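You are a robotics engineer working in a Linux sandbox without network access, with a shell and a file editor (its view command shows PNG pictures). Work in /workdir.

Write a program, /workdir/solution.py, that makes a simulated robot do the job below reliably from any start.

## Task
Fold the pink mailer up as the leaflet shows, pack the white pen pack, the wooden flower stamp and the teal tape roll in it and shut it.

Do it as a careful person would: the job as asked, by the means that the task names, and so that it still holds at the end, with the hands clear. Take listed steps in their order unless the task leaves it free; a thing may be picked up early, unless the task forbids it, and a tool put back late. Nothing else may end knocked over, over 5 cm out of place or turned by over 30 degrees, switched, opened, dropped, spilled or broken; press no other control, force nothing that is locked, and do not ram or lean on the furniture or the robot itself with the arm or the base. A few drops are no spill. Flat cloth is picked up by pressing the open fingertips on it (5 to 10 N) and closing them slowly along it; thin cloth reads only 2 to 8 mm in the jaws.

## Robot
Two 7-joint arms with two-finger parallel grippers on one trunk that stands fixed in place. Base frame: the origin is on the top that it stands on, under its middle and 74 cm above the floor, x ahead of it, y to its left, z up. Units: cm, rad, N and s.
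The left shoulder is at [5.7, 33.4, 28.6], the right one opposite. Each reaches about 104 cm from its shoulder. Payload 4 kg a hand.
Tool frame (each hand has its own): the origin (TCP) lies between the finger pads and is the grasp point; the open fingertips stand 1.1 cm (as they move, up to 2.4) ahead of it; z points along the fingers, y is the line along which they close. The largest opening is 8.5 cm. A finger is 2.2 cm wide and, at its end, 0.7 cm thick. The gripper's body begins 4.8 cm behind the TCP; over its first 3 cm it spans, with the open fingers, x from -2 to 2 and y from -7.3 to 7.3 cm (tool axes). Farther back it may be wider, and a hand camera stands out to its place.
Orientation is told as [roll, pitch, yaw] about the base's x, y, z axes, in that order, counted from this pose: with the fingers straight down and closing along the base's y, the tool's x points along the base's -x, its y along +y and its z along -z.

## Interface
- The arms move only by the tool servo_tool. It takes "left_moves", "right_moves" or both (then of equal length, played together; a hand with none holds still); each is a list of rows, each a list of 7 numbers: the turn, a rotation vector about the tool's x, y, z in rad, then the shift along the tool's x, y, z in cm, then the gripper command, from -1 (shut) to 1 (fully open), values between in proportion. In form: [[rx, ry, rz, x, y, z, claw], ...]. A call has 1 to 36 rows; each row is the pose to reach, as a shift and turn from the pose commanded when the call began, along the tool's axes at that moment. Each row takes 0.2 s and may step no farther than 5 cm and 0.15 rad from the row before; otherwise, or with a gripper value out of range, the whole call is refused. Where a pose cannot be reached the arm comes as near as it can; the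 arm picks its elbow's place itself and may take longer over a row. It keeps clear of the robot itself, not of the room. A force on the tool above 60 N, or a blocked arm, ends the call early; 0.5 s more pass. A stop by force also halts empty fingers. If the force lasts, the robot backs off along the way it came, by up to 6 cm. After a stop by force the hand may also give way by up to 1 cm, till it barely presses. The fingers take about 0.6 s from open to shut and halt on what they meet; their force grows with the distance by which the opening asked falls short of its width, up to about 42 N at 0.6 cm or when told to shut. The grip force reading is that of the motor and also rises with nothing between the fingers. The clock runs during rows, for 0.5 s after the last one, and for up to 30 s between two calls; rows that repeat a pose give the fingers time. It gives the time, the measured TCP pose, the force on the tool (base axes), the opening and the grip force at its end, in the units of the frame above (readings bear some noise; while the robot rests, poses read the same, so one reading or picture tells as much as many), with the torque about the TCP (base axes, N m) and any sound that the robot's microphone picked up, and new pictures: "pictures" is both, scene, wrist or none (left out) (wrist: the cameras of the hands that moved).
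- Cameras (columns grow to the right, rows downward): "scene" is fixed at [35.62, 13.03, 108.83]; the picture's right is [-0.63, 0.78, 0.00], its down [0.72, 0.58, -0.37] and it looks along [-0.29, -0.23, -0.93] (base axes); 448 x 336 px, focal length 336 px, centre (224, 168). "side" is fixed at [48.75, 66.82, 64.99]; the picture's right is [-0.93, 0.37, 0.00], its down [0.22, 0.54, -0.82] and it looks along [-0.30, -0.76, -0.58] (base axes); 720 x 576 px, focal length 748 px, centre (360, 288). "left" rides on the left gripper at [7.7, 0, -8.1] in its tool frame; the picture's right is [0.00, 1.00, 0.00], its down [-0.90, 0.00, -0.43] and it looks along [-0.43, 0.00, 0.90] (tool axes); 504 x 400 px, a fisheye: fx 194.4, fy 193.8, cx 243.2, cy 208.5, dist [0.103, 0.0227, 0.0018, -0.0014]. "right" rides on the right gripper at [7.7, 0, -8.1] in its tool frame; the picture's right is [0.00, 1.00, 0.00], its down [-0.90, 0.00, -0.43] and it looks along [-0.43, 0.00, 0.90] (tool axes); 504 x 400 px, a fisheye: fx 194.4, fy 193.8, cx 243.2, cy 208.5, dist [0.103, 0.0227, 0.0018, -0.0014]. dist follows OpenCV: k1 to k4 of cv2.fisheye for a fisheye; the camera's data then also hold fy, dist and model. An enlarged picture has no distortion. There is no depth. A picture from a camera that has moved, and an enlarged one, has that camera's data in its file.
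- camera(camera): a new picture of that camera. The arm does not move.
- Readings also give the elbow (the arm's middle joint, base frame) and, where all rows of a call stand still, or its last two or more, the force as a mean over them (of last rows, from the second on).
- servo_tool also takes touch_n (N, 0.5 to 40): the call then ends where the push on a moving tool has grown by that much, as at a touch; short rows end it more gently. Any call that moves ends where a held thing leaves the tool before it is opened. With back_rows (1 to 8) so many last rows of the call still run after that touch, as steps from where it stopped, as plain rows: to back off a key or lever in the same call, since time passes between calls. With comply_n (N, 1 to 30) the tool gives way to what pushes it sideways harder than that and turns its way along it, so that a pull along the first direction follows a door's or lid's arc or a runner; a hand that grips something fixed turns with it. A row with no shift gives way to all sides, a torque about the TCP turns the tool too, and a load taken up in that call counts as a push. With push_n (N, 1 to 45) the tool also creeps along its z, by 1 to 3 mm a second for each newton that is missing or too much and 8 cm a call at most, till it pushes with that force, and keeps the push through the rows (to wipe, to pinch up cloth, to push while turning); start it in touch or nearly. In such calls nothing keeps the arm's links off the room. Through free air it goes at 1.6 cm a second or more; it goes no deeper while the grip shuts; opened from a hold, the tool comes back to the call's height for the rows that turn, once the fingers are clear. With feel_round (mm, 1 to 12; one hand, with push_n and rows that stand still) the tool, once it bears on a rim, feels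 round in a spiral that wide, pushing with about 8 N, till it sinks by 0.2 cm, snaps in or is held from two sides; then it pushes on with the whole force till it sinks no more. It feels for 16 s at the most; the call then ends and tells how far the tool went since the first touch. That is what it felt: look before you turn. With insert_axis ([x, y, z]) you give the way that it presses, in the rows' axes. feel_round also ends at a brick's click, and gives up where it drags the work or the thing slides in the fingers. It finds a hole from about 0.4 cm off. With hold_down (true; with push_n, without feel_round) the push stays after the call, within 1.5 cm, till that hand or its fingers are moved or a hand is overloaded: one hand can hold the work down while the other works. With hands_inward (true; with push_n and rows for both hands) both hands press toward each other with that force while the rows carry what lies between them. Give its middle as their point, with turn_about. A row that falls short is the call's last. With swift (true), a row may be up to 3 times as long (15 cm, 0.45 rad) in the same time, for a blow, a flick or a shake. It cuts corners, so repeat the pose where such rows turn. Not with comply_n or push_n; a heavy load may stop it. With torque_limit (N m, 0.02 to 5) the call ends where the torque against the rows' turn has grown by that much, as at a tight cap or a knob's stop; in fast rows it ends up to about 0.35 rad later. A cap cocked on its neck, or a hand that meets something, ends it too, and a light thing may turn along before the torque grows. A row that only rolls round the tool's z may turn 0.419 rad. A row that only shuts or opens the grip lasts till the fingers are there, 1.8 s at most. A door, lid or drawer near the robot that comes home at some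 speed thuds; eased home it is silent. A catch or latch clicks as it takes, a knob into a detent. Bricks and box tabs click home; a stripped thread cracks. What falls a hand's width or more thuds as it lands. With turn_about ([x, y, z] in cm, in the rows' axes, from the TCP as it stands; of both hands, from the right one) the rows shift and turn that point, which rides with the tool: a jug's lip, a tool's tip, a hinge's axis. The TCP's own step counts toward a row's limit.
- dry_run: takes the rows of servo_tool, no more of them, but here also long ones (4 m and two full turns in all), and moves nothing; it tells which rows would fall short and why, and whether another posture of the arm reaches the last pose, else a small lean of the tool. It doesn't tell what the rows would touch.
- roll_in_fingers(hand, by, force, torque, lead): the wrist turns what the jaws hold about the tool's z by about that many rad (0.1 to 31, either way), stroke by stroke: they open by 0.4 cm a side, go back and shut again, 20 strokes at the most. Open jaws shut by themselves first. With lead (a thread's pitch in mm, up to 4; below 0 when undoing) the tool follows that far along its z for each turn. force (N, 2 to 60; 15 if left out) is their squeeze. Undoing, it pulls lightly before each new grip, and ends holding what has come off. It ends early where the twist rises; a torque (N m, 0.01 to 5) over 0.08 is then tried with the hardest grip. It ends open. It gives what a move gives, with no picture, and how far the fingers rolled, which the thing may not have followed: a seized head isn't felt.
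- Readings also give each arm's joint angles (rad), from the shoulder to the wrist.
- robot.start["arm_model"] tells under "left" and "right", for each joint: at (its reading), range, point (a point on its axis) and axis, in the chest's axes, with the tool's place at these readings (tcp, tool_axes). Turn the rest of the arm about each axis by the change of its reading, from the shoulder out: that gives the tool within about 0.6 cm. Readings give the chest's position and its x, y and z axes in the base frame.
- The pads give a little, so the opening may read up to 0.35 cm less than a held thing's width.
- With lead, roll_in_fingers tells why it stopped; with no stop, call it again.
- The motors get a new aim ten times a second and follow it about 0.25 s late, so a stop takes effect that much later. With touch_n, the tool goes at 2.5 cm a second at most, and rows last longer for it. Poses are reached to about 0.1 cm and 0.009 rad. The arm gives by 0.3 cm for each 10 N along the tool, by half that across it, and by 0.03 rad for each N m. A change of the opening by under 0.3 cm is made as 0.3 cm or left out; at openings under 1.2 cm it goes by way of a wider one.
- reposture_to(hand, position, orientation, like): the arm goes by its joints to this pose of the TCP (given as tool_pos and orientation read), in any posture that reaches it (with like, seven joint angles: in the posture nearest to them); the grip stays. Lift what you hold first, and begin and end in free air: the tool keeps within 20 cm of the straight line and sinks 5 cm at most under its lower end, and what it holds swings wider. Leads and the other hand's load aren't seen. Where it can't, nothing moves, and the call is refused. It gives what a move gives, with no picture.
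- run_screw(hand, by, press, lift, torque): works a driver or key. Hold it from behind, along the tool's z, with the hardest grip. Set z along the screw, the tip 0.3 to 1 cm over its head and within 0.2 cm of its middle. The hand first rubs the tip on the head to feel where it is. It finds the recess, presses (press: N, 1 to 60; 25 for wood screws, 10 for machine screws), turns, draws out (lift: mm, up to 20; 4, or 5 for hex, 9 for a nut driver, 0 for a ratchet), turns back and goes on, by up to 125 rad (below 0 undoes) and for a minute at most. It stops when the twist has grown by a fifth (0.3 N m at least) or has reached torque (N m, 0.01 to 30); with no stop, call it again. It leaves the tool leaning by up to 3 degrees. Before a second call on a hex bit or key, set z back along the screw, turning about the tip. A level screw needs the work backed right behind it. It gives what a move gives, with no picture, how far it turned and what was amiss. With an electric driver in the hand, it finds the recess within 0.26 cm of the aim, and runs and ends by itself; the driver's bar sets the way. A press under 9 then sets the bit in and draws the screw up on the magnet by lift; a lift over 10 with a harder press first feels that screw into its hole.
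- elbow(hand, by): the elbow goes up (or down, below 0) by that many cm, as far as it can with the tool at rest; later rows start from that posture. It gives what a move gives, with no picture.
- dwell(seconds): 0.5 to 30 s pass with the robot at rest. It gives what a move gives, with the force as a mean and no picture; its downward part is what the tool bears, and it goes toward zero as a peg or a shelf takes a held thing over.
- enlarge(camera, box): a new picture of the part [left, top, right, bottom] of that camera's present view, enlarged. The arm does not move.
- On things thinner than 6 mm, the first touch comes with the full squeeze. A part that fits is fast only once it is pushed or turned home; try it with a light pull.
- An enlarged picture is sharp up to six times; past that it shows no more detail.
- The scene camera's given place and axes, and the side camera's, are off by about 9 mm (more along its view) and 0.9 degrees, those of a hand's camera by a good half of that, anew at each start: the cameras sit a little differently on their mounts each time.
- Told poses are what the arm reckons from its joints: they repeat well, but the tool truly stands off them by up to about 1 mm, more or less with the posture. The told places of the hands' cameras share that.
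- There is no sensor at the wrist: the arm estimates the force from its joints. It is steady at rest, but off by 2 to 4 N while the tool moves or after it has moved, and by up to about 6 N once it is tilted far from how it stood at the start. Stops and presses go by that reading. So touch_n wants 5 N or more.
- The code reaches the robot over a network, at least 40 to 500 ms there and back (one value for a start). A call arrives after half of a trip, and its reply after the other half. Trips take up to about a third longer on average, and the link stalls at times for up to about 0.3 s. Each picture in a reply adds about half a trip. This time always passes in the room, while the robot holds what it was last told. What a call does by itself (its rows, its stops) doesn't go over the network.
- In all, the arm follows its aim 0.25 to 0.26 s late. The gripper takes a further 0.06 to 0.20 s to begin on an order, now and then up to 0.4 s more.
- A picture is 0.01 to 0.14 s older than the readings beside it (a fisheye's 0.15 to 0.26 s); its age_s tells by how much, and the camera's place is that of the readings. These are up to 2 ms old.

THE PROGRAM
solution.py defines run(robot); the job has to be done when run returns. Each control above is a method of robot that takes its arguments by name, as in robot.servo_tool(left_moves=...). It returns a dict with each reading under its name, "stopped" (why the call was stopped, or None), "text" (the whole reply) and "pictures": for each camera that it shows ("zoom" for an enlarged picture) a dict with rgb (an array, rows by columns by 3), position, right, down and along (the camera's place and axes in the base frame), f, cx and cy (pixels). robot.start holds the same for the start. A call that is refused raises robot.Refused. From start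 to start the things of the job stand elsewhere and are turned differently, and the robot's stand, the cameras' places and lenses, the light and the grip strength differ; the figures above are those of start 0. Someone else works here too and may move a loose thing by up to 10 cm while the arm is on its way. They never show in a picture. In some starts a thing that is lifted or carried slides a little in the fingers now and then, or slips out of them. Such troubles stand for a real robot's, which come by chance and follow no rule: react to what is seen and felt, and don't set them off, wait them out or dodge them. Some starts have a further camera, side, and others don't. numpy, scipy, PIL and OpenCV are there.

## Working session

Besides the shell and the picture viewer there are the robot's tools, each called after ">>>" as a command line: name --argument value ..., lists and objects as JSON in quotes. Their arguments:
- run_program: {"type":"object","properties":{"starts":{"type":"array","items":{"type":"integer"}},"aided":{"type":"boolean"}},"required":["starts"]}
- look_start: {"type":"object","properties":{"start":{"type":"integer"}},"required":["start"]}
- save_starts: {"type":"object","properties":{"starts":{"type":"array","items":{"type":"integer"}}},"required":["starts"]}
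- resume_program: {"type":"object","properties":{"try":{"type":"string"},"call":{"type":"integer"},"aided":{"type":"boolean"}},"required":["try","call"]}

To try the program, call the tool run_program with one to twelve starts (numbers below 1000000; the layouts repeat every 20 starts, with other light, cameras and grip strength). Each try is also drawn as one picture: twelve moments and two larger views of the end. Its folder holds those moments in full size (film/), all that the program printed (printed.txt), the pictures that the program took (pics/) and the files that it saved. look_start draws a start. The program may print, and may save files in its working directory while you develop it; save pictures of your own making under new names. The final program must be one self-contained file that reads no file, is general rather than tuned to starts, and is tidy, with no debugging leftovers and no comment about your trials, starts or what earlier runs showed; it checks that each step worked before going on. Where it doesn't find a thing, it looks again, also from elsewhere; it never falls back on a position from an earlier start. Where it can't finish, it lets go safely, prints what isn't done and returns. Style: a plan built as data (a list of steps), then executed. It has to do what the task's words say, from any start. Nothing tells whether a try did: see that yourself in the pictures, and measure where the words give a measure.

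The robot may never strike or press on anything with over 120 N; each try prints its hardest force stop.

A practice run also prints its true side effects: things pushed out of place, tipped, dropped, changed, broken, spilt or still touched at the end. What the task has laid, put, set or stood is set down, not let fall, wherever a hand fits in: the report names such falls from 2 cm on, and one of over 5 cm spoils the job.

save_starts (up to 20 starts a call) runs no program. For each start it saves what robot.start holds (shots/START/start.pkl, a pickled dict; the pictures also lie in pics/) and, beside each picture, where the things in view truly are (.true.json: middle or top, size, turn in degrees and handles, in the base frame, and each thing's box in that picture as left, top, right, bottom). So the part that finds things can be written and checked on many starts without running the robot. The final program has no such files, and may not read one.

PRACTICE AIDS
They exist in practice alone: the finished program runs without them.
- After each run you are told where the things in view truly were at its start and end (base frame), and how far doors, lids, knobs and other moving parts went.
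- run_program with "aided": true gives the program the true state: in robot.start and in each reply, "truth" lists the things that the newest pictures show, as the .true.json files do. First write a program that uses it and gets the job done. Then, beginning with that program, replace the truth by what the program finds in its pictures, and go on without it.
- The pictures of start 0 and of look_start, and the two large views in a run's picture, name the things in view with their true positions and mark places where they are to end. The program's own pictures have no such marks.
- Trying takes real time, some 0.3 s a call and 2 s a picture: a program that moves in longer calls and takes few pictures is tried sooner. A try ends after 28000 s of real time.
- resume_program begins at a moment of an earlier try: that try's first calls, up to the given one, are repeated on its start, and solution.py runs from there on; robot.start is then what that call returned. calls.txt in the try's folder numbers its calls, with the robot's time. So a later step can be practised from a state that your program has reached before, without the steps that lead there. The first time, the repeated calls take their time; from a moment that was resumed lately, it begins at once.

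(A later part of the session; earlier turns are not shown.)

```bash
cd /workdir && cat solution.py | sed -n 900,1320p
```

```text
        hand, side = WORKER[s], 1 if wall == "back" else -1
        hinge, R = vec(9 * s, 5.55 if side > 0 else -5.15, 1.7), tool(270, 48 * s)
        self.hold_front(s)

        def on(angle, radius):
            along, ahead = vec(s * cos(angle), -side * sin(angle), 0), vec(-s * sin(angle), -side * cos(angle), 0)
            point = hinge + radius * along - ahead * (0.15 + 1.1 * abs(cos(angle)))
            return self.at(point, tool(270, 48 * s, -0.5 * max(angle - 135, 0) * (side > 0)), 0, (0, 0.75 * s, 0))

        arc = [(-15, 4.1), (5, 3.9), (25, 3.7), (45, 3.4), (70, 3.2), (90, 3.2),
               (105, 3.4), (120, 3.7), (135, 4), (150, 4.2), (161, 4.2)]
        self.arms.travel(hand, self.at((17 * s, 0, 3), R), 0 if self.where(hand)[2] < 5 else 14)
        self.go(hand, on(-22, 7), on(-33, 4.3), *[on(*p) for p in arc])
        self.arms.wait(4)
        self.go(hand, *[on(*p) for p in arc[:4:-1]], self.at((14 * s, 2 * side, 2), R), self.at((17 * s, 0, 3), R))
        self.observe({(wall + " ear", s): 90})
        require(self.state[wall + " ear", s] > 78, "the ear stands out")

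    def right_back(self, s):
        """Push the back wall upright by the lid, if it has sunk back."""
        hand, R = WORKER[s], tool(270, 32 * s, 22)
        if self.state["back"] < 84.5:
            self.hold_front(s)
            self.arms.travel(hand, self.at((17 * s, 0, 14), R))
            self.go(hand, *[self.at(p, R) for p in ((12 * s, 1, 18.5), (11.5 * s, 14, 18.5), (8 * s, 14, 14))])
            push, ease_off = (12, 10.5, 9.3, 8.3, 7.3, 6.5, 5.8, 5.3), (5.3, 5.6, 5.9, 6.2, 6.5, 6.8, 7.5, 9)
            self.go(hand, *[self.at((7.5 * s, v, 14), R) for v in push + ease_off])
            self.go(hand, self.at((13 * s, 9, 18.5), R), self.at((13 * s, 0, 18.5), R))
            self.observe({"back": 86})
        require(self.state["back"] > 82, "the back wall leans back")

    def roll_side(self, s):
        """Fold an end's wall up and its inner wall down over the ears, till the tab clicks into the floor."""
        hand, holder = WORKER[s], OTHER[WORKER[s]]

        def under(outer, bend, lean, radius=5.3, gap=0.0):
            corner = polar(polar(vec(9.33 * s, -0.5, CARD / 2), X * s, outer, 7.3), X * s, outer + bend / 2, 0.68)
            point = polar(corner, X * s, outer + bend, radius, CARD / 2)
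            return self.at(point, tool(270, lean * s), gap, (0, s * (gap / 2 + 0.7), 0))

        def astride(lean, gap, z, tip=22.0, back=0.0):
            return self.at((s * (9.45 + back), tip / 8 - 0.5, z), tool(270, lean * s, -tip), gap, (0, -s * gap / 2, 0))

        if ("outer", s) in self.locked:
            return
        self.hold_front(s)
        self.arms.heard, creased = "", self.state.get(("outer", s), 0) > 30
        if creased:
            self.right_back(s)
            self.arms.travel(hand, astride(48, 7.3, 4, 0, 9), 14)
        else:
            lift = [self.swung(self.arms.aim[holder], (-13 * s, 0, 0), -Y * s * a) for a in 10.5 * eased(8)]
            self.arms.travel(hand, under(10, 0, 40, 10))
            self.go(holder, *lift[1:], laden=True)
            self.go(hand, under(12, 0, 40))
            self.go(holder, *lift[-2::-1], laden=True)
            self.observe({("outer", s): 12})
            require(self.state["outer", s] > 5, "the finger is not under the wall")
            self.go(hand, under(25, 15, 42), under(45, 28, 45),
                    *[under(60, 42, 48, gap=gap) for gap in (0, 2, 4, 6, 7.3, 7.3)])
            self.go(hand, astride(48, 7.3, 6, 0, 4))
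        self.go(hand, astride(48, 7.3, 4.7, 0, 1.5), astride(48, 7.3, 3, 0))
        for pose in ((38, 6.3, 3, 0), (28, 5.1, 3, 5), (18, 3.8, 3, 10), (9, 2.9, 2.7, 16)):
            self.go(hand, astride(*pose))
        self.go(hand, astride(2, 2.6, 2.3), astride(0, 2.6, 1.9))
        self.lock(("top", s), ("inner", s))
        squeeze = (2.2, 2), (1.8, 2.15), (1.4, 2.3), (1, 2.45), (1, 2.6), (1, 2.75)
        self.go(hand, *[astride(0, gap, z) for gap, z in squeeze])
        self.go(hand, *[astride(0, 1, z) for z in (2.2, 1.8, 1.5, 1.2)])
        for gap, z in ((0.4, 1.2), (0.4, 0.8), (1, 0.8), (0.4, 0.5), (0.4, 0.1), (1, 0.1), (0.4, -0.2)):
            if "click" in self.arms.heard or self.arms.force(hand)[2] > 40:
                break
            self.go(hand, astride(0, 1, z)._replace(gap=gap))
        if "click" in self.arms.heard:
            self.lock("front", "back", *[(name, s) for name in ("outer", "front ear", "back ear")])
        self.go(hand, *[astride(0, 1, z)._replace(gap=1.6) for z in (1.2, 1.0, 0.8, 0.6)])
        self.go(hand, astride(0, 1, 2.2)._replace(gap=3))
        self.rise(hand, 8)
        self.observe({("outer", s): 89.5})
        require(("outer", s) in self.locked, "the wall's tab has not clicked home")

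    def lock(self, *folds):
        """Take these folds to be square from now on."""
        self.locked.update(folds)
        self.state.update(dict.fromkeys(folds, 89.5))

    # ------------------------------------------------------------ packing

    def set_down(self):
        """Leave the open box where both hands reach into it."""
        self.hold_front(-1)
        self.arms.go_home("right")
        self.slide(BENCH["pack"])
        self.release()
        self.observe()
        require(apart(self.place, BENCH["pack"]) < 3, "the box is not where the hands reach into it")

    def seek(self, thing):
        """Look from one place after another till the thing is found. Gives the states of all unpacked things."""
        start, glances = {"x": 30, "y": 8, "z": 0.8, "yaw": 0}, []
        for pose in ROUND:
            self.arms.travel("left", pose, 16)
            views = glances + self.eyes.look(foot_of(start), 34)
            states = {each: self.eyes.spot(views, each, start, 38) for each in self.unpacked}
            if certainty(views, thing, states[thing]) > 0.8:
                return states
            glances += views[-2:]
        raise Failed(f"the {thing.name} is not to be seen")

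    def track(self, hand, thing, state):
        """Measure a thing anew, with a hand near it. Gives how far it has moved."""
        views = self.eyes.look(foot_of(state), 16, [hand])
        new = self.eyes.spot(views, thing, state, 12)
        require(certainty(views, thing, new) > 0.25, f"the {thing.name} is not where it was")
        new["yaw"] = state["yaw"] + wrap(2 * (new["yaw"] - state["yaw"])) / 2 * (len(thing.turns) > 1)
        moved = np.abs(outline(thing, new) - outline(thing, state))[:, :2].max()
        state.update(new)
        return moved

    def taking(self, state, grasp, z, gap):
        """The pose of a grasp at its thing, with the fingertips at that height."""
        grip = GRIPS[grasp.thing]
        return self.at((grip.along, 0, z), grip.axes, gap, place=place_of(state) + Z * grasp.flip)

    def laying(self, grasp, hold, v, z, lean=0.0, gap=None):
        """The pose that has a thing, held at that point of it, that high over its berth.

        The thing is tilted, so that one end of it comes down on the floor while the hand clears the walls.
        """
        grip, berth = GRIPS[grasp.thing], BERTHS[grasp.thing]
        T = turn(Z * grasp.way) @ turn(Y * berth.tilt)
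        foot = vec(berth.u, v, CARD + z + grasp.thing.size[0] / 2 * abs(sin(berth.tilt)))
        pose = self.at(foot + T @ hold, turn(X * lean) @ T @ grip.axes, grip.width)
        return pose._replace(gap=gap or grip.width - SQUEEZE)

    def choose(self, thing, states):
        """The grasp that is easiest on the arm, clear of what stands near, and has not failed yet."""
        grip, others = GRIPS[thing], [outline(*each) for each in states.items() if each[0] is not thing]
        posts = [top + 7 * vec(cos(a), sin(a), 0)
                 for top in (12 * Z, *self.arms.shoulder.values()) for a in range(0, 360, 10)]
        obstacles = np.concatenate([outline(Mailer, self.state), posts, *others])

        def cost(grasp):
            pose = self.taking(states[thing], grasp, 1.3, grip.width + 2)
            total = self.arms.strain(grasp.hand, pose, self.laying(grasp, grip.along * X, 0, 0))
            for *spot, radius in BULK:
                offset = obstacles - pose.p - pose.R @ spot
                total += 100 * (radius - np.hypot(*offset[offset[:, 2] > -radius].T[:2]).min(initial=radius))
            return total + 50 * self.tried[grasp]

        return min((Grasp(thing, *how) for how in product(HANDS, grip.flips, BERTHS[thing].ways)), key=cost)

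    def porch(self, pose):
        """A pose by way of which a hand gets from that one to the mailer's front, clear of the upright lid."""
        u, v, _ = self.local(pose.p)
        return pose._replace(p=self.point((u, min(v, -8), 15)))

    def gripped(self, hand, thing):
        return abs(self.arms.measured(hand).gap - GRIPS[thing].width) < 0.4

    def is_packed(self, state):
        return (np.abs(self.local(foot_of(state))[:2]) < (8, 4.5)).all()

    def lies_near(self, hand, thing, u, v):
        """Whether a hand over the box sees the thing near that place on the floor."""
        views, shape = [self.eyes.glance(hand)], GRIPS[thing].held
        state = dict(zip(("x", "y", "z", "yaw"), (*self.point((u, v, CARD)), self.state["yaw"])))
        return certainty(views, shape, self.eyes.spot(views, shape, state, 2)) > 0.09

    def pack(self, thing):
        """Find a thing, take it and lay it in the box."""
        states = self.seek(thing)
        state, berth = states[thing], BERTHS[thing]
        if not self.is_packed(state):
            grasp = self.choose(thing, states)
            self.tried[grasp] += 1
            if grasp.hand == "right":
                self.arms.reposture("left", PARK)
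            self.pick(thing, state, grasp)
            self.lay(thing, state, grasp)
            require(self.lies_near(grasp.hand, thing, berth.u, berth.v), f"the {thing.name} is not in its berth")
            self.arms.go_home(grasp.hand)
        self.unpacked.remove(thing)

    def pick(self, thing, state, grasp):
        """Close in on a thing by stages, anew wherever it is seen to have moved, and grip it."""
        hand, width = grasp.hand, GRIPS[thing].width
        above = self.taking(state, grasp, 7.5, FULL)
        self.arms.go_home(hand, above.R)
        for pose in (self.porch(above), above):
            self.arms.travel(hand, pose, 15)
        for _ in range(4):
            self.track(hand, thing, state)
            self.arms.travel(hand, self.taking(state, grasp, 3.9, width + 2))
            if self.track(hand, thing, state) < 0.7:
                self.go(hand, self.taking(state, grasp, 3.3, width + 2))
                self.go(hand, self.taking(state, grasp, 0.2, width + 2), touch_n=7, step=0.3)
                ground = self.where(hand)[2] - 1.1 * abs(above.R[2, 0])
                if ground < 1.4:
                    state["z"] = ground
                    grip = self.taking(state, grasp, ground + 0.7, width)
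                    self.go(hand, grip._replace(gap=width + 2))
                    self.go(hand, grip._replace(gap=width - SQUEEZE))
                    if self.gripped(hand, thing):
                        return
                    self.rise(hand, 0, width + 2)
            self.rise(hand, 7.5 - self.where(hand)[2])
        raise Failed(f"the {thing.name} is not in the fingers")

    def lay(self, thing, state, grasp):
        """Carry the gripped thing over the box, see how it sits in the fingers, and set it down in its berth."""
        hand, berth, grip = grasp.hand, BERTHS[thing], self.arms.aim[grasp.hand]
        axes, across = turn(Z * (state["yaw"] + grasp.flip)), np.cross(grip.R[:, 1], Z)

        def over(*place):
            return self.laying(grasp, (across * (hold @ across) + Z * hold[2]) @ axes, *place)

        hold, self.carrying = self.point(self.where(hand)) - foot_of(state), (hand, thing, grip)
        view = self.eyes.glance(hand)
        self.go(hand, grip._replace(p=grip.p + 3 * Z), step=1, laden=True)
        self.observe()
        for pose in (self.porch(grip), over(-8, 9, berth.lean), over(-1, 9, berth.lean)):
            self.arms.travel(hand, pose, pose.p[2], laden=True)
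        self.observe()
        view.picture = {**view.picture, "rgb": self.eyes.glance(hand).picture["rgb"]}
        slid = self.eyes.shift(view, GRIPS[thing].held, state, across)
        hold = hold - across * (slid - np.clip(slid, -0.25, 0.25))
        require(abs(slid) < GRIPS[thing].play, f"the {thing.name} sits badly in the fingers")
        entry = max(berth.v - 0.5, -0.6)
        self.go(hand, over(entry, 7, berth.lean), over(entry, 3.6, berth.lean), over(berth.v, 2.4), laden=True)
        require(self.gripped(hand, thing), f"the {thing.name} has slipped out")
        self.go(hand, over(berth.v, -0.1), touch_n=12, step=0.3, laden=True)
        gap, self.carrying = GRIPS[thing].width + 0.6, None
        self.rise(hand, 0, gap)
        q = self.arms.aim[hand]
        way_out = [over(v, z, berth.lean, gap) for v, z in ((max(berth.v - 1, -0.6), 4), (-1, 9), (-3, 10))]
        self.go(hand, q._replace(p=q.p - 2.5 * q.R[:, 2]), *way_out)
        self.observe()

    def make_room(self):
        """Push the pen pack toward the front wall with spread fingers, and leave a gap there for the flap."""
        def on(v, z):
            return self.at((0, v, z), tool(270, 0, -15), 5)

        self.approach("left", lambda: on(0.5, 9.5), 14)
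        self.go("left", on(2, 6), on(3, 3))
        require(not self.go("left", on(3.1, 1.1), touch_n=8, step=0.5), "there is no room behind the pen pack")
        self.go("left", on(1.7, 1.1), on(1.7, 1.1), on(2.5, 1.3), step=0.3)
        self.go("left", on(2, 5), on(0, 11))
        self.observe()
        require(self.lies_near("left", PEN, 0, -2), "the pen pack does not lie along the front wall")

    # ------------------------------------------------------------ the lid

    def fold_wing(self, s):
        """Fold a wing of the lid far inward, so that it springs back to square."""
        hand = WORKER[s]

        def on(angle, radius=5.0, z=13.2):
            along, ahead = vec(s * cos(angle), -sin(angle), 0), vec(-s * sin(angle), -cos(angle), 0)
            R = tool(270, 18 * s, -8 - angle / 16)
            back = 0.15 + 1.1 * abs(ahead @ R[:, 0]) + 0.75 * abs(ahead @ R[:, 1])
            return self.at(vec(8.17 * s, 5.35 + 0.6 * max(0, -cos(angle)), z) + radius * along - ahead * back, R)

        if s < 0:
            self.arms.go_home(hand, None, 16)
            self.hold_front(s)
        else:
            self.hold_rim()
        self.arms.travel(hand, on(-22, 5.5, 18.5), 16)
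        self.go(hand, on(-22), *[on(a) for a in np.linspace(0, 153, 14)])
        self.arms.wait(4)
        self.go(hand, *[on(a) for a in np.linspace(153, 60, 9)], on(55, 8))
        self.observe({("wing", s): 90})
        require(self.state["wing", s] > 80, "the wing stands out")

    def hold_rim(self):
        if self.pinching:
            self.release()
            self.go("left", self.at((16, -8, 14), tool(200, 15), 3))
        if not self.pressing:
            self.arms.travel("right", self.at((-13, -0.3, 12), tool(180, -20), 7))
        self.press("right", (-9.7, -0.3, 7.3), tool(180, -20), 30, 0, 7)

    def crease_flap(self):
        """Break the flap's crease by turning it in a pinch."""
        def on(lid, flap, radius=4.3, gap=0.0):
            point = polar(polar(vec(4.5, 5.2, 7.48), Y, 90 + lid, 10.02), Y, 90 + lid + flap, radius)
            return self.at(point, tool(180, 0, -lid - flap), gap)

        self.hold_rim()
        lid, flap = self.state.get("lid", 0), self.state.get("flap", 0)
        self.arms.travel("left", on(lid, flap, 9, 6), 26)
        self.go("left", on(lid, flap, gap=6))
        self.pinch("left", on(lid, flap))
        self.go("left", *[on(lid + t * (-35 - lid), flap + t * (92 - flap)) for t in np.linspace(0, 1, 11)])
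        self.arms.wait(2)
        self.go("left", on(-20, 75), on(-8, 60), on(3, 50))
        self.go("left", on(3, 50, gap=2.5))
        self.go("left", on(3, 50, 9, 2.5), self.at((4.5, 0, 25.4), tool(180, 0, -30)))
        self.observe({"lid": 0, "flap": 49})
        require(self.state["flap"] > 35, "the flap is not creased")

    def shut_lid(self):
        """Cap the ridge between lid and flap with the two fingers, steer the flap in, and press the lid home."""
        def cap(lid, flap, radius, gap=5.0, off=0.0):
            R, normal = tool(180, 10, min(0, 34 - lid)), vec(0, cos(lid + flap), sin(lid + flap))
            off += 0.15 + 1.1 * abs(normal @ R[:, 0]) + 0.7 * max(0, normal @ R[:, 1])
            point = polar(polar(vec(1.8, 5.15, 7.48), Y, 90 + lid, 10.02), Y, 90 + lid + flap, radius, off)
            return self.at(point, R, gap, (0, -gap / 2, 0))

        def on_lid(v, z, lean):
            return self.at((1.8, v, z), tool(180, 10, -lean), 5, (0, 2.5, 0))

        self.hold_rim()
        self.arms.travel("left", cap(0, 50, 5.4, 7.5, 3), 27)
        self.go("left", cap(0, 50, 5.2, 7.5), cap(3, 70, 5, 7.5), cap(8, 90, 4.7, 7.5), cap(12, 94, 4.7, 7.5),
                cap(15, 97, 4.6, 6.7), cap(18, 100, 4.6, 5.8), cap(28, 110, 4.5), cap(38, 116, 4.4),
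                cap(46, 116, 4.4), cap(54, 113, 4.3), cap(59, 111, 4.2), step=1)
        self.go("left", on_lid(-1.6, 10.4, 25), on_lid(-2.6, 9, 20),
                on_lid(-3.3, 8, 15), on_lid(-3.3, 7.5, 15), step=0.7)
        self.arms.wait(4)
        went_home = self.where("left")[2] < 7.25
        self.go("left", on_lid(-3.3, 9, 15), step=0.4)
        self.rise("left", 9)
        self.release()
        for hand in HANDS:
            self.arms.go_home(hand, None, 18)
        self.state.update(lid=90, flap=90)
        self.observe()
        require(went_home and not self.sticks_out(), "the lid is not shut")

    def sticks_out(self):
        """Whether two cameras see card outside the shut box's outline."""
        corners = list(product(np.linspace(-1, 1, 5), (-1, 0, 1), (0, 1)))
        inner, outer = (np.array([self.point((SHUT + margin) * corner) for corner in corners]) for margin in (0.7, 3.5))
        return sum(view.overhang(Mailer, inner, outer) > 1 for view in self.eyes.look(self.point(4 * Z), 20)) >= 2

    # ------------------------------------------------------------ mishaps

    def attempt(self, action, *arguments):
        """Do a step. Where it fails, free the hands, look at the mailer from their homes, and try again."""
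        for count in range(1, TRIES + 1):
            try:
                if count > 1:
                    self.let_go(keep_hold=count < TRIES)
                    self.observe({name: self.state[name] for name in FOLDS if name in self.state}, radius=8 * count)
                return action(self, *arguments)
            except Failed as why:
                if count == TRIES:
                    raise
                print(f"Trying again: {why}")

    def let_go(self, keep_hold=False):
        """Put back what is carried and take the hands home. One that holds the front wall upright may stay."""
        if self.carrying:
            hand, thing, grip = self.carrying
            if self.gripped(hand, thing):
                for pose in (self.porch(self.arms.aim[hand]), self.porch(grip), grip._replace(p=grip.p + 2.5 * Z)):
                    self.arms.travel(hand, pose, 15, laden=True)
                self.go(hand, grip, touch_n=6, step=0.3)
            self.carrying = None
        holder = self.pressing or self.pinching
        for hand in sorted(HANDS, key=lambda hand: hand == holder):
            gap = self.arms.measured(hand).gap
            if keep_hold and hand == self.pinching and self.state["front"] > 84 and 0.12 < gap < 0.7:
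                continue
            with suppress(Failed):
                if hand == holder:
                    self.release()
                elif gap > self.arms.aim[hand].gap + 0.12:
                    self.rise(hand, 0, min(gap + 2, FULL))
                if np.linalg.norm(self.arms.aim[hand].p[:2] - HOME[hand][:2]) > 3:
                    self.withdraw(hand, 5)
                self.arms.go_home(hand, None, 28 if self.where(hand)[1] > 4 else 16)
            if self.arms.aim[hand].p[2] > 12:
                self.arms.reposture(hand, Pose(vec(*HOME[hand]), tool(-20 * MIRROR[hand]), self.arms.aim[hand].gap))


ENDS = ((1, "first"), (-1, "second"))
PLAN = [
    ("find the mailer", Job.survey),
    ("pry up the front wall", Job.pry_front),
    ("crease the back wall", Job.crease_back),
    ("stand the back wall up", Job.raise_back),
    *[step for s, end in ENDS for step in (
        (f"hold the front wall up for the {end} end", Job.hold_front, s),
        (f"fold in the {end} front ear", Job.fold_ear, s, "front"),
        (f"fold in the {end} back ear", Job.fold_ear, s, "back"),
        (f"right the back wall for the {end} end", Job.right_back, s),
        (f"roll the {end} side wall over its ears", Job.roll_side, s))],
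    ("set the open box ready", Job.set_down),
    ("pack the white pen pack", Job.pack, PEN),
    ("make room beside the pen pack", Job.make_room),
    ("pack the wooden flower stamp", Job.pack, STAMP),
    ("pack the teal tape roll", Job.pack, TAPE),
    *[(f"fold in the {end} wing", Job.fold_wing, -s) for s, end in ENDS],
    ("crease the flap", Job.crease_flap),
    ("shut the lid", Job.shut_lid),
]


def run(robot):
    job = Job(robot)
    for k, (what, action, *arguments) in enumerate(PLAN):
        try:
            job.attempt(action, *arguments)
        except Failed as why:
            print(f"Could not {what}: {why}. Not done: {'; '.join(step[0] for step in PLAN[k:])}.")
            with suppress(Failed):
                job.let_go()
            return
    print("The mailer is folded, packed and shut.")
```

```bash
cd /workdir && cat runs/067_start8147/printed.txt; ls runs/067_start8147; ls runs/067_start8147/pics | grep png | tail -60 | tr '\n' ' '; sed -n '505,545p' runs/067_start8147/calls.txt | cut -c1-220; cat rs.py; cat src/z_dev.py | head -170
```

```text
Trying again: the back wall leans back
Trying again: the back wall leans back
Trying again: the lid is not shut
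Trying again: the lid is not shut
Trying again: the lid is not shut
Could not shut the lid: out of reach. Not done: shut the lid.
calls.txt
film
film.png
pics
printed.txt
solution.py
475_zoom.png 476_zoom.png 477_left.png 478_right.png 487_zoom.png 488_zoom.png 489_left.png 490_right.png 493_zoom.png 494_zoom.png 495_left.png 496_right.png 501_zoom.png 502_zoom.png 503_left.png 504_right.png 514_zoom.png 515_zoom.png 516_left.png 517_right.png 532_zoom.png 533_zoom.png 534_left.png 535_right.png 540_zoom.png 541_zoom.png 542_left.png 543_right.png 546_zoom.png 547_zoom.png 548_left.png 549_right.png 552_zoom.png 553_zoom.png 554_left.png 555_right.png 568_zoom.png 569_zoom.png 570_left.png 571_right.png 576_zoom.png 577_zoom.png 578_left.png 579_right.png 583_zoom.png 584_zoom.png 585_left.png 586_right.png 589_zoom.png 590_zoom.png 591_left.png 592_right.png 603_zoom.png 604_zoom.png 605_left.png 606_right.png 612_zoom.png 613_zoom.png 614_left.png 615_right.png 505 637.6 s servo_tool
506 639.0 s servo_tool
507 639.0 s enlarge
508 639.1 s enlarge
509 639.2 s camera
510 639.4 s camera
511 642.9 s servo_tool
512 648.0 s servo_tool
513 648.8 s servo_tool
514 651.1 s servo_tool
515 655.7 s dwell
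516 657.8 s servo_tool
517 659.1 s servo_tool
518 660.0 s servo_tool
519 660.8 s servo_tool
520 662.1 s servo_tool
521 663.5 s servo_tool
522 663.8 s enlarge
523 663.9 s enlarge
524 664.0 s camera
525 664.1 s camera
526 666.0 s servo_tool
527 671.5 s reposture_to
528 672.5 s servo_tool
529 674.8 s reposture_to
530 674.9 s enlarge
531 675.0 s enlarge
532 675.1 s camera
533 675.2 s camera
534 681.0 s servo_tool
535 682.2 s servo_tool
536 682.2 s enlarge
537 682.4 s enlarge
538 682.5 s camera
539 682.6 s camera
540 685.0 s servo_tool
541 686.3 s servo_tool
542 686.4 s enlarge
543 686.5 s enlarge
544 686.6 s camera
545 686.7 s camera
"""python3 rs.py TRY STEP [LAST]: write main.py that resumes before that step"""
import sys,glob,os
f=sorted(glob.glob(f'runs/{sys.argv[1]}*/s{int(sys.argv[2]):02d}_*.state'))[0]; n=int(f.split('_')[-1][:-6])
open('main.py','w').write(f"SAVED={open(f,'rb').read()!r}\nN0={n}; FIRST={sys.argv[2]}; LAST={sys.argv[3] if len(sys.argv)>3 else 99}\n"+(open(sys.argv[4]).read() if len(sys.argv)>4 else ''))
os.system('sh build.sh'); print(f.split('/')[1],n)


# ================================================================ DEV ONLY
import time as _time, traceback as _tb
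np.set_printoptions(suppress=True, precision=2, linewidth=220)
_log = open('log.txt', 'w')
def log(*a): print(*a, file=_log, flush=True)
class Dev:
    T = {}; fresh = {}; n = 0; job = None; verbose = True; tag = ''
    @classmethod
    def upd(c, r):
        t = r.get('truth')
        if t:
            if isinstance(t, dict): t = t['things']
            c.fresh = {th['name']: th for th in t}; c.watch(r); c.T.update(c.fresh); c.seen.update(c.fresh)
    held = {}
    @classmethod
    def watch(c, r):
        if 'left_tool_pos' not in r: r = c.job.arms.last if c.job else None
        for k in ('white pen pack', 'wooden flower stamp', 'teal tape roll', 'order board', 'yellow t-shirt', 'pink mailer'):
            if r is None or k not in c.fresh or k not in c.T: continue
            t = c.fresh[k]; p = vec(*t['centre']); d = p - c.T[k]['centre']; short = k.split()[-2]
            h = min(HANDS, key=lambda h: np.linalg.norm(p - r[h + '_tool_pos'])); far = np.linalg.norm(p - r[h + '_tool_pos'])
            if k == 'pink mailer':
                if np.linalg.norm(d) > 1.5 and not (c.job.pinching or c.job.pressing): log(f'EVENT #{c.n} {short} moved {d} hand {far:.0f} off')
            elif k != 'order board' and far < 7 and c.job.carrying and c.job.carrying[1].name == k and 3.5 < r[h + '_gripper_width'] < 5.3 and r[h + '_grip_force'] > 8:
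                loc = (p - r[h + '_tool_pos']) @ Rotation.from_euler('xyz', r[h + '_orientation']).as_matrix() @ DOWN
                if k in c.held and np.linalg.norm(loc - c.held[k]) > .25: log(f'EVENT #{c.n} {short} slid {loc - c.held[k]} tilt {t["tilt"]}')
                c.held[k] = loc
            else:
                was = c.held.pop(k, None)
                if np.linalg.norm(d) > .5 and not (c.job.pinching and np.linalg.norm(p[:2] - c.T['pink mailer']['centre'][:2]) < 12): log(f'EVENT #{c.n} {short} {"moved" if was is None else "let go"} {d} to z {p[2]:.1f} yaw {wrap(t["yaw"] - c.T[k]["yaw"]):.0f} tilt {t["tilt"]} hand {far:.0f} off')
    @classmethod
    def box(c):
        m = c.T['pink mailer']; a = m['yaw']; est = []
        for k, off in (('front wall', 180), ('back wall', 0)):
            if 'pink mailer ' + k in c.fresh:
                a2 = azimuth(c.fresh['pink mailer ' + k]['axis']); est.append((a2 - a + 90) % 180 - 90)
        if est: a += .6 * np.mean(est)
        return vec(*m['centre'][:2], a)
    @classmethod
    def angles(c):
        return ' '.join(f"{''.join(w[0] for w in k.split()[2:])}={v['now']:.0f}" for k, v in sorted(c.fresh.items()) if 'now' in v and abs(v['now']) > 1.5)
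_call = Arms.call
def _dev_call(self, name, **kw):
    Dev.n += 1; r = _call(self, name, **kw); Dev.upd(r)
    j = Dev.job
    if name == 'reposture_to': log(f"#{Dev.n} {r['time_s']:.0f}s rep", kw['hand'], np.abs(vec(*r[kw['hand'] + '_joint angles']) - kw['like']).max().round(2), r['stopped'] or '')
    if name in ('servo_tool', 'dwell') and j is not None and (Dev.verbose and not Dev.quiet or r['stopped'] or 'out of reach' in r['text']):
        s = f"#{Dev.n} {r['time_s']:.0f}s"
        for h in HANDS:
            if h + '_moves' in kw or name == 'dwell':
                q = self.measured(h); M = turn(Z * j.place[2]); p = M.T @ (q.p + reach(q.gap) * q.R[:, 2] - vec(*j.place[:2], 0)); F = M.T @ self.force(h)
                s += f" {h[0].upper()}({p[0]:.1f},{p[1]:.1f},{p[2]:.1f}|{q.gap:.1f}) F({F[0]:.0f},{F[1]:.0f},{F[2]:.0f})"
        if 'pink mailer' in Dev.fresh:
            d = Dev.box() - j.place; d[:2] = (turn(Z * j.place[2]).T @ vec(*d[:2], 0))[:2]
            s += f" d({d[0]:.1f},{d[1]:.1f},{d[2]:.0f}|{Dev.T['pink mailer']['tilt']})"
            a = Dev.angles().split(); old = getattr(Dev, 'old', []); Dev.old = a
            s += ' ' + ' '.join([x for x in a if x not in old] + [x.split('=')[0] + '-' for x in old if x.split('=')[0] not in [y.split('=')[0] for y in a]])
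        ex = [l for l in r['text'].split('\n') if not l.startswith(('stops so far', 'left_', 'right_', 'time_s', 'chest', 'left joints', 'right joints'))]
        if ex: s += ' >> ' + ' | '.join(ex)[:130]
        log(s)
    return r
Arms.call = _dev_call
def snap(job, cam='side'):
    if cam in job.arms.robot.start.get('pictures', {}) or True:
        try: job.arms.call('camera', camera=cam)
        except Exception as e: log('snap', e)
def zoom(job, cam='side', half=20, z=6):
    try:
        c = Dev.cams.get(cam) or job.arms.call('camera', camera=cam)['pictures'][cam]; Dev.cams[cam] = c
        d = vec(*job.place[:2], z) - c['position']; k = c['f'] / (d @ c['along']); x, y = c['cx'] + k * (d @ c['right']), c['cy'] + k * (d @ c['down'])
        H, W = c['rgb'].shape[:2]
        job.arms.call('enlarge', camera=cam, box=[int(max(0, x - k * half)), int(max(0, y - k * half * .8)), int(min(W, x + k * half)), int(min(H, y + k * half * .8))])
    except Exception as e: log('zoom', e)
Dev.cams = {}
def which(robot):
    c = robot.start.get('pictures', {}).get('scene')
    if c is None: c = robot.camera(camera='scene')['pictures']['scene']; Dev.n += 1
    return STARTS.get((round(float(c['f']), 1), round(float(c['position'][0]), 1)), -1)
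Dev.quiet = False
def _quiet(f):
    def g(*a, **k):
        old = Dev.quiet; Dev.quiet = True
        try: return f(*a, **k)
        finally: Dev.quiet = old
    return g
Arms.travel = _quiet(Arms.travel)
def swivel(arms, h):
    q = arms.measured(h); n = unit(q.p - WRIST * q.R[:, 2] - arms.shoulder[h]); up = unit(Z - n[2] * n); e = vec(*arms.last[h + '_elbow']) - arms.shoulder[h]
    return round(np.degrees(np.arctan2(e @ np.cross(n, up), e @ up)))
def dev_project(c, P):
    d = P - c['position']; x, y, z = d @ c['right'], d @ c['down'], d @ c['along']
    if c.get('model') == 'fisheye':
        r = np.hypot(x, y) + 1e-9; t = np.arctan2(r, z); k = c['dist']; td = t * (1 + k[0] * t**2 + k[1] * t**4 + k[2] * t**6 + k[3] * t**8)
        return np.stack([c['cx'] + c['f'] * td * x / r, c['cy'] + c['fy'] * td * y / r], -1)
    return np.stack([c['cx'] + c['f'] * x / z, c['cy'] + c['f'] * y / z], -1)
def peek(job, cam, point, half=6):
    try:
        c = Dev.cams.get(cam) or job.arms.call('camera', camera=cam)['pictures'][cam]
        if cam not in HANDS: Dev.cams[cam] = c
        P = vec(*job.place[:2], 0) + turn(Z * job.place[2]) @ vec(*point)
        x, y = dev_project(c, P); k = c['f'] / np.linalg.norm(P - c['position']) * half; H, W = c['rgb'].shape[:2]
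        x, y = np.clip(x, k, W - k), np.clip(y, .8 * k, H - .8 * k)
        job.arms.call('enlarge', camera=cam, box=[int(x - k), int(y - .8 * k), int(x + k), int(y + .8 * k)])
    except Exception as e: log('peek', e)

import pickle as _pk
def tname(k):
    if isinstance(k, str): return 'pink mailer ' + {'front': 'front wall', 'back': 'back wall', 'lid': 'lid', 'flap': 'tuck flap'}[k]
    return 'pink mailer ' + ('right ' if k[1] > 0 else 'left ') + {'outer': 'outer wall', 'top': 'wall top', 'inner': 'inner wall', 'wing': 'lid wing'}.get(k[0], k[0])
_look = Eyes.look
def _dev_look(self, *a, **k):
    Dev.seen = {}; Dev.views = _look(self, *a, **k); return Dev.views
Eyes.look = _dev_look
Dev.seen = {}; Dev.keep = True
def _record(kind, *info):
    if not Dev.keep: return
    V = [(CAMERAS[v.index], {**v.picture, 'rgb': cv2.imencode('.jpg', np.asarray(v.picture['rgb']), [1, 95, 7, 0x111111])[1]}, v.mount) for v in Dev.views]
    j = Dev.job
    _pk.dump(dict(views=V, info=info, truth=Dev.seen, T=Dev.T, errors=j.eyes.errors, state=dict(j.state), step=Dev.tag, hands={h: tuple(j.arms.measured(h)) for h in HANDS}), open(f'o{Dev.n:03d}_{kind}.pkl', 'wb'))
Dev.record = _record
_observe = Job.observe
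def _dev_observe(self, expected=(), *a, **k):
    before = dict(self.state); t0 = _time.process_time(); f = None
    try: f = _observe(self, expected, *a, **k)
    finally: _record('box', before, dict(expected), a, k, bool(self.pressing or self.pinching))
    s = f'  see#{Dev.n} n={f.support} {_time.process_time() - t0:.1f}s'
    if 'pink mailer' in Dev.seen:
        Dev.fresh = Dev.seen; d = self.place - Dev.box(); s += f' err({d[0]:.2f},{d[1]:.2f},{wrap(d[2]):.1f})'
        if apart(self.place, Dev.box()) > .3: s += ' POSE!'
    else: s += f' at {self.place}'
    for k, v in self.state.items():
        if k in ('x', 'y', 'yaw'): continue
        t = Dev.seen.get(tname(k), {}).get('now'); short = ''.join(w[0] for w in tname(k).split()[2:])
        if k in dict(expected) or t is not None and abs(t - v) > 4 and k[0] not in ('top', 'inner') or t is None and abs(before.get(k, 0) - v) > 5: s += f' {short}={v:.0f}~{f.doubt.get(k, 0):.0f}/' + ('?' if t is None else f'{t:.0f}')
    log(s)
    return f
Job.observe = _dev_observe
def dump(j):
    return _pk.dumps(dict(job={k: v for k, v in vars(j).items() if k not in ('arms', 'eyes', 'unpacked', 'tried', 'carrying')}, left=len(j.unpacked), errors=j.eyes.errors, trust=j.eyes.trust, aim={h: tuple(q) for h, q in j.arms.aim.items()}, T=Dev.T))

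def print(*a, **k):
    import builtins
    if 'file' in k: builtins.print(*a, **k)
    else: log('RETRY', *a, '|', ' '.join(l for l in Dev.job.arms.last['text'].split('\n') if not l.startswith(('left_', 'right_', 'time_s', 'chest')))[:150])
def _err(thing, s):
    t = Dev.T.get(thing.name)
    if t is None: return f'at {foot_of(s)} {s["yaw"]:.0f}'
    d = foot_of(s) - t['centre'] + Z * thing.size[2] / 2
    return f"err({d[0]:.1f},{d[1]:.1f},{d[2]:.1f},{0 if thing is TAPE else (s['yaw'] - t['yaw']) % 180 - 90:.0f})" + ('' if thing.name in Dev.seen else ' stale')
_spot = Eyes.spot
def _dev_spot(self, views, thing, state, radius, *a):
    s = _spot(self, views, thing, state, radius, *a); Dev.record('item' if radius < 20 else 'look', thing.name, dict(state), *a)
    log(f'  spot#{Dev.n} {thing.name.split()[-2]} r{radius} c={certainty(views, thing, s):.1f}', _err(thing, s)); return s
Eyes.spot = _dev_spot
def _held_log(thing, hand, hold, grip, slid):
    j = Dev.job; t = Dev.T.get(thing.name); q = j.arms.measured(hand); s = f'  held {hand} slid {slid:.2f}'
    if t: s += f" err {(hold - Z * thing.size[2] / 2) @ grip.R - (j.point(j.where(hand)) - t['centre']) @ q.R}"
    log(s)
def _in_box(thing):
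    j = Dev.job; s = f'  INBOX {thing.name.split()[-2]}'
    if 'pink mailer' in Dev.T:
        b = Dev.box()
        for th in BERTHS:
            t = Dev.T[th.name]; p = turn(-Z * b[2]) @ (t['centre'] - vec(*b[:2], th.size[2] / 2))
            if abs(p[0]) < 10 and (th is thing or thing is TAPE): s += f" {th.name.split()[-2]}{p} a{(t['yaw'] - b[2]) % 180 - 90:.0f} t{t['tilt']}"
    log(s)
Dev.held_log, Dev.in_box = _held_log, _in_box
```

```bash
cd /workdir && cat src/zz_run.py build.sh final.sh st.sh sum.sh; : > main.py; sh build.sh; tail -3 solution.py
```

```text
SAVED = None; N0 = 0; FIRST = 0; LAST = 99
def steps(j, first, last=99):
    for k, (what, action, *args) in list(enumerate(PLAN))[first:last + 1]:
        Dev.tag = k; log(f'== {k} {what} #{Dev.n} {j.arms.last["time_s"]:.0f}s'); open(f's{k:02d}_{Dev.n}.state', 'wb').write(dump(j))
        j.attempt(action, *args) if hasattr(j, 'attempt') else action(j, *args)
    log('== END', Dev.n); open(f's99_{Dev.n}.state', 'wb').write(dump(j))
def main(j): steps(j, FIRST, LAST)
def run(robot):
    Dev.upd(robot.start); t0 = _time.time(); Dev.n = N0
    if SAVED:
        robot.start['pictures'] = {c: robot.camera(camera=c)['pictures'][c] for c in ('scene', 'side')}; Dev.n += 2
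    j = Job(robot); Dev.job = j
    if SAVED:
        d = _pk.loads(SAVED); vars(j).update(d['job']); j.unpacked = j.unpacked[3 - d.get('left', 3):]; j.eyes.errors, j.eyes.trust = d['errors'], d['trust']; j.arms.aim = {h: Pose(*q) for h, q in d['aim'].items()}; Dev.T = {**d['T'], **Dev.T}
    try:
        main(j)
    except Exception as e:
        log('FAIL', repr(e), [(f.name, f.lineno) for f in _tb.extract_tb(e.__traceback__)][3:8]); zoom(j); zoom(j, 'scene')
    log('real', _time.time() - t0)
cat src/a_core.py $(ls src/[b-y]_*.py) src/z_dev.py src/zz_run.py main.py > solution.py && python3 -c "import ast;ast.parse(open('solution.py').read())"
cat src/a_core.py src/c_shapes.py src/e_eyes.py src/m_job.py src/n_run.py.final > solution.py; sed -i "/^ *Dev\./d" solution.py; python3 -m pyflakes solution.py 2>/dev/null; python3 -c "import solution"; wc -l solution.py
# sh st.sh RUN STEP [chars]
awk -v k=$2 '/^==/{on=($2==k)} on' runs/$1*/log.txt | sed 's/ | .*joints allow.*//' | cut -c1-${3:-150}
date; for d in runs/$1*; do echo "${d#runs/} $(grep '^==' $d/log.txt | tail -1) $(grep real $d/log.txt | cut -c1-9)"; awk '/^==/{s=$2} /FAIL|RETRY/{print "  " s, $0}' $d/log.txt | sed 's/RETRY Trying again: //; s/stops so far.*//; s/ \[(.*//' | cut -c1-${2:-110}; done
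    except Exception as e:
        log('FAIL', repr(e), [(f.name, f.lineno) for f in _tb.extract_tb(e.__traceback__)][3:8]); zoom(j); zoom(j, 'scene')
    log('real', _time.time() - t0)
```

>>> run_program --starts '[8147,343]' --aided true

```text
start 8147: the program ran to its end; ended at 553 s after 463 calls; force stops 0; side effects: none; picture: runs/068_start8147/film.png
truly, at the start (base frame, cm): pink mailer middle [22.4, -19.7, 0.2], turned 72.0 degrees; white pen pack middle [9.0, 14.7, 1.8], turned 95.0 degrees; pink mailer inside top [22.0, -19.5, 0.3], turned 72.0 degrees; wooden flower stamp middle [21.9, 14.0, 1.8], turned -175.0 degrees; teal tape roll middle [29.3, 18.2, 1.7], turned 95.0 degrees; pink mailer front wall middle [30.7, -22.3, 0.2], turned to -0.0 degrees (shut 90.0, open 0.0); pink mailer left front ear middle [27.2, -33.0, 0.2], turned to -0.0 degrees (shut 90.0, open 0.0); pink mailer right front ear middle [34.0, -11.5, 0.2], turned to -0.0 degrees (shut 90.0, open 0.0); pink mailer right inner wall middle [28.6, 0.2, 0.2], turned to 0.0 degrees (shut 90.0, open 0.0); pink mailer right wall top middle [27.5, -3.5, 0.2], turned to 0.0 degrees (shut 90.0, open 0.0); order board middle [17.0, 15.5, 0.5], turned 95.0 degrees; pink mailer left outer wall middle [18.4, -32.1, 0.2], turned to -0.0 degrees (shut 90.0, open 0.0); pink mailer right outer wall middle [26.3, -7.3, 0.2], turned to -0.0 degrees (shut 90.0, open 0.0); pink mailer left wall top middle [17.2, -35.9, 0.2], turned to 0.0 degrees (shut 90.0, open 0.0); pink mailer left inner wall middle [16.1, -39.6, 0.2], turned to 0.0 degrees (shut 90.0, open 0.0)
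truly, at the end (base frame, cm): pink mailer middle [26.0, -7.8, 0.2], turned 104.0 degrees; white pen pack middle [27.8, -7.5, 1.2], turned -166.0 degrees; wooden flower stamp middle [22.7, -5.2, 1.2], turned -167.0 degrees; teal tape roll middle [24.1, -11.9, 1.1], turned 91.0 degrees; pink mailer right wall top middle [23.8, 1.0, 7.5], turned to 86.3 degrees (shut 90.0, open 0.0); pink mailer right front ear middle [26.6, 1.7, 3.7], turned to 89.5 degrees (shut 90.0, open 0.0); pink mailer right lid wing middle [23.8, 0.1, 4.6], turned to 89.6 degrees (shut 90.0, open 0.0); pink mailer right outer wall middle [23.7, 1.3, 3.8], turned to 89.6 degrees (shut 90.0, open 0.0); pink mailer right inner wall middle [23.9, 0.6, 3.9], turned to 93.2 degrees (shut 90.0, open 0.0); pink mailer lid middle [25.9, -7.8, 7.3], turned to 90.4 degrees (shut 90.0, open 0.0); pink mailer left wall top middle [28.1, -16.5, 7.4], turned to 94.0 degrees (shut 90.0, open 0.0); pink mailer tuck flap middle [30.7, -6.6, 3.9], turned to 89.2 degrees (shut 90.0, open 0.0); pink mailer front wall middle [31.0, -6.5, 3.8], turned to 89.3 degrees (shut 90.0, open 0.0); pink mailer left front ear middle [31.0, -15.8, 3.7], turned to 89.5 degrees (shut 90.0, open 0.0); order board middle [17.0, 15.5, 0.5], turned 95.0 degrees; pink mailer left outer wall middle [28.2, -16.9, 3.8], turned to 89.6 degrees (shut 90.0, open 0.0)
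truly, parts that move: pink mailer front wall turns from 90 (shut) to 0 (open) degrees: -0 at the start, -6.8 to 91 on the way, 89.3 at the end; pink mailer left front ear turns from 90 (shut) to 0 (open) degrees: -0 at the start, -0.1 to 156.8 on the way, 89.5 at the end; pink mailer right front ear turns from 90 (shut) to 0 (open) degrees: -0 at the start, -0 to 159.2 on the way, 89.5 at the end; pink mailer right inner wall turns from 90 (shut) to 0 (open) degrees: 0 at the start, 0 to 109.8 on the way, 93.2 at the end; pink mailer right wall top turns from 90 (shut) to 0 (open) degrees: 0 at the start, -0.1 to 91.6 on the way, 86.3 at the end; pink mailer left outer wall turns from 90 (shut) to 0 (open) degrees: -0 at the start, -0 to 90.3 on the way, 89.6 at the end; pink mailer right outer wall turns from 90 (shut) to 0 (open) degrees: -0 at the start, -0 to 90.4 on the way, 89.6 at the end; pink mailer left wall top turns from 90 (shut) to 0 (open) degrees: 0 at the start, 0 to 98.4 on the way, 94 at the end

start 343: the program ran to its end; ended at 614 s after 455 calls; force stops 0; side effects: none; picture: runs/068_start343/film.png
truly, at the start (base frame, cm): pink mailer middle [14.6, -15.4, 0.2], turned 54.0 degrees; white pen pack middle [1.2, 18.6, 1.8], turned 92.0 degrees; pink mailer inside top [14.2, -15.1, 0.3], turned 54.0 degrees; wooden flower stamp middle [14.1, 17.2, 1.8], turned -178.0 degrees; teal tape roll middle [21.6, 21.0, 1.7], turned 92.0 degrees; pink mailer right front ear middle [28.2, -11.3, 0.2], turned to -0.0 degrees (shut 90.0, open 0.0); pink mailer front wall middle [21.7, -20.5, 0.2], turned to -0.0 degrees (shut 90.0, open 0.0); pink mailer right wall top middle [24.5, -1.6, 0.2], turned to 0.0 degrees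 (shut 90.0, open 0.0); pink mailer right outer wall middle [22.2, -4.8, 0.2], turned to -0.0 degrees (shut 90.0, open 0.0); pink mailer right inner wall middle [26.8, 1.6, 0.2], turned to 0.0 degrees (shut 90.0, open 0.0); pink mailer left front ear middle [15.0, -29.6, 0.2], turned to -0.0 degrees (shut 90.0, open 0.0); pink mailer right back ear middle [14.1, -1.2, 0.2], turned to 0.0 degrees (shut 90.0, open 0.0)
truly, at the end (base frame, cm): pink mailer middle [26.4, -7.7, 0.2], turned 102.0 degrees; white pen pack middle [28.4, -7.6, 1.2], turned 12.0 degrees; pink mailer inside top [26.0, -7.8, 0.3], turned 102.0 degrees; wooden flower stamp middle [23.0, -5.1, 1.2], turned -168.0 degrees; teal tape roll middle [24.3, -11.8, 1.1], turned 125.0 degrees; pink mailer right wall top middle [24.6, 1.1, 7.5], turned to 85.9 degrees (shut 90.0, open 0.0); pink mailer right front ear middle [27.4, 1.7, 3.7], turned to 89.5 degrees (shut 90.0, open 0.0); pink mailer right lid wing middle [24.5, 0.3, 4.6], turned to 89.2 degrees (shut 90.0, open 0.0); pink mailer right outer wall middle [24.5, 1.4, 3.8], turned to 89.6 degrees (shut 90.0, open 0.0); pink mailer right inner wall middle [24.6, 0.7, 3.9], turned to 93.5 degrees (shut 90.0, open 0.0); pink mailer right back ear middle [21.8, 0.5, 3.6], turned to 89.5 degrees (shut 90.0, open 0.0); pink mailer lid middle [26.4, -7.7, 7.3], turned to 91.3 degrees (shut 90.0, open 0.0); pink mailer left wall top middle [28.3, -16.6, 7.4], turned to 94.7 degrees (shut 90.0, open 0.0); pink mailer front wall middle [31.5, -6.7, 3.8], turned to 89.3 degrees (shut 90.0, open 0.0); pink mailer tuck flap middle [31.2, -6.7, 3.8], turned to 88.4 degrees (shut 90.0, open 0.0); pink mailer left front ear middle [31.1, -16.0, 3.7], turned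 to 89.5 degrees (shut 90.0, open 0.0)
truly, parts that move: pink mailer right front ear turns from 90 (shut) to 0 (open) degrees: -0 at the start, -0 to 158.6 on the way, 89.5 at the end; pink mailer front wall turns from 90 (shut) to 0 (open) degrees: -0 at the start, -7.3 to 90.6 on the way, 89.3 at the end; pink mailer right wall top turns from 90 (shut) to 0 (open) degrees: 0 at the start, 0 to 91.3 on the way, 85.9 at the end; pink mailer right outer wall turns from 90 (shut) to 0 (open) degrees: -0 at the start, -0.2 to 90.4 on the way, 89.6 at the end; pink mailer right inner wall turns from 90 (shut) to 0 (open) degrees: 0 at the start, 0 to 109.8 on the way, 93.5 at the end; pink mailer left front ear turns from 90 (shut) to 0 (open) degrees: -0 at the start, -0.1 to 157.7 on the way, 89.5 at the end; pink mailer right back ear turns from 90 (shut) to 0 (open) degrees: 0 at the start, -31.3 to 154.9 on the way, 89.5 at the end; pink mailer left outer wall turns from 90 (shut) to 0 (open) degrees: -0 at the start, -0 to 90.4 on the way, 89.7 at the end
```

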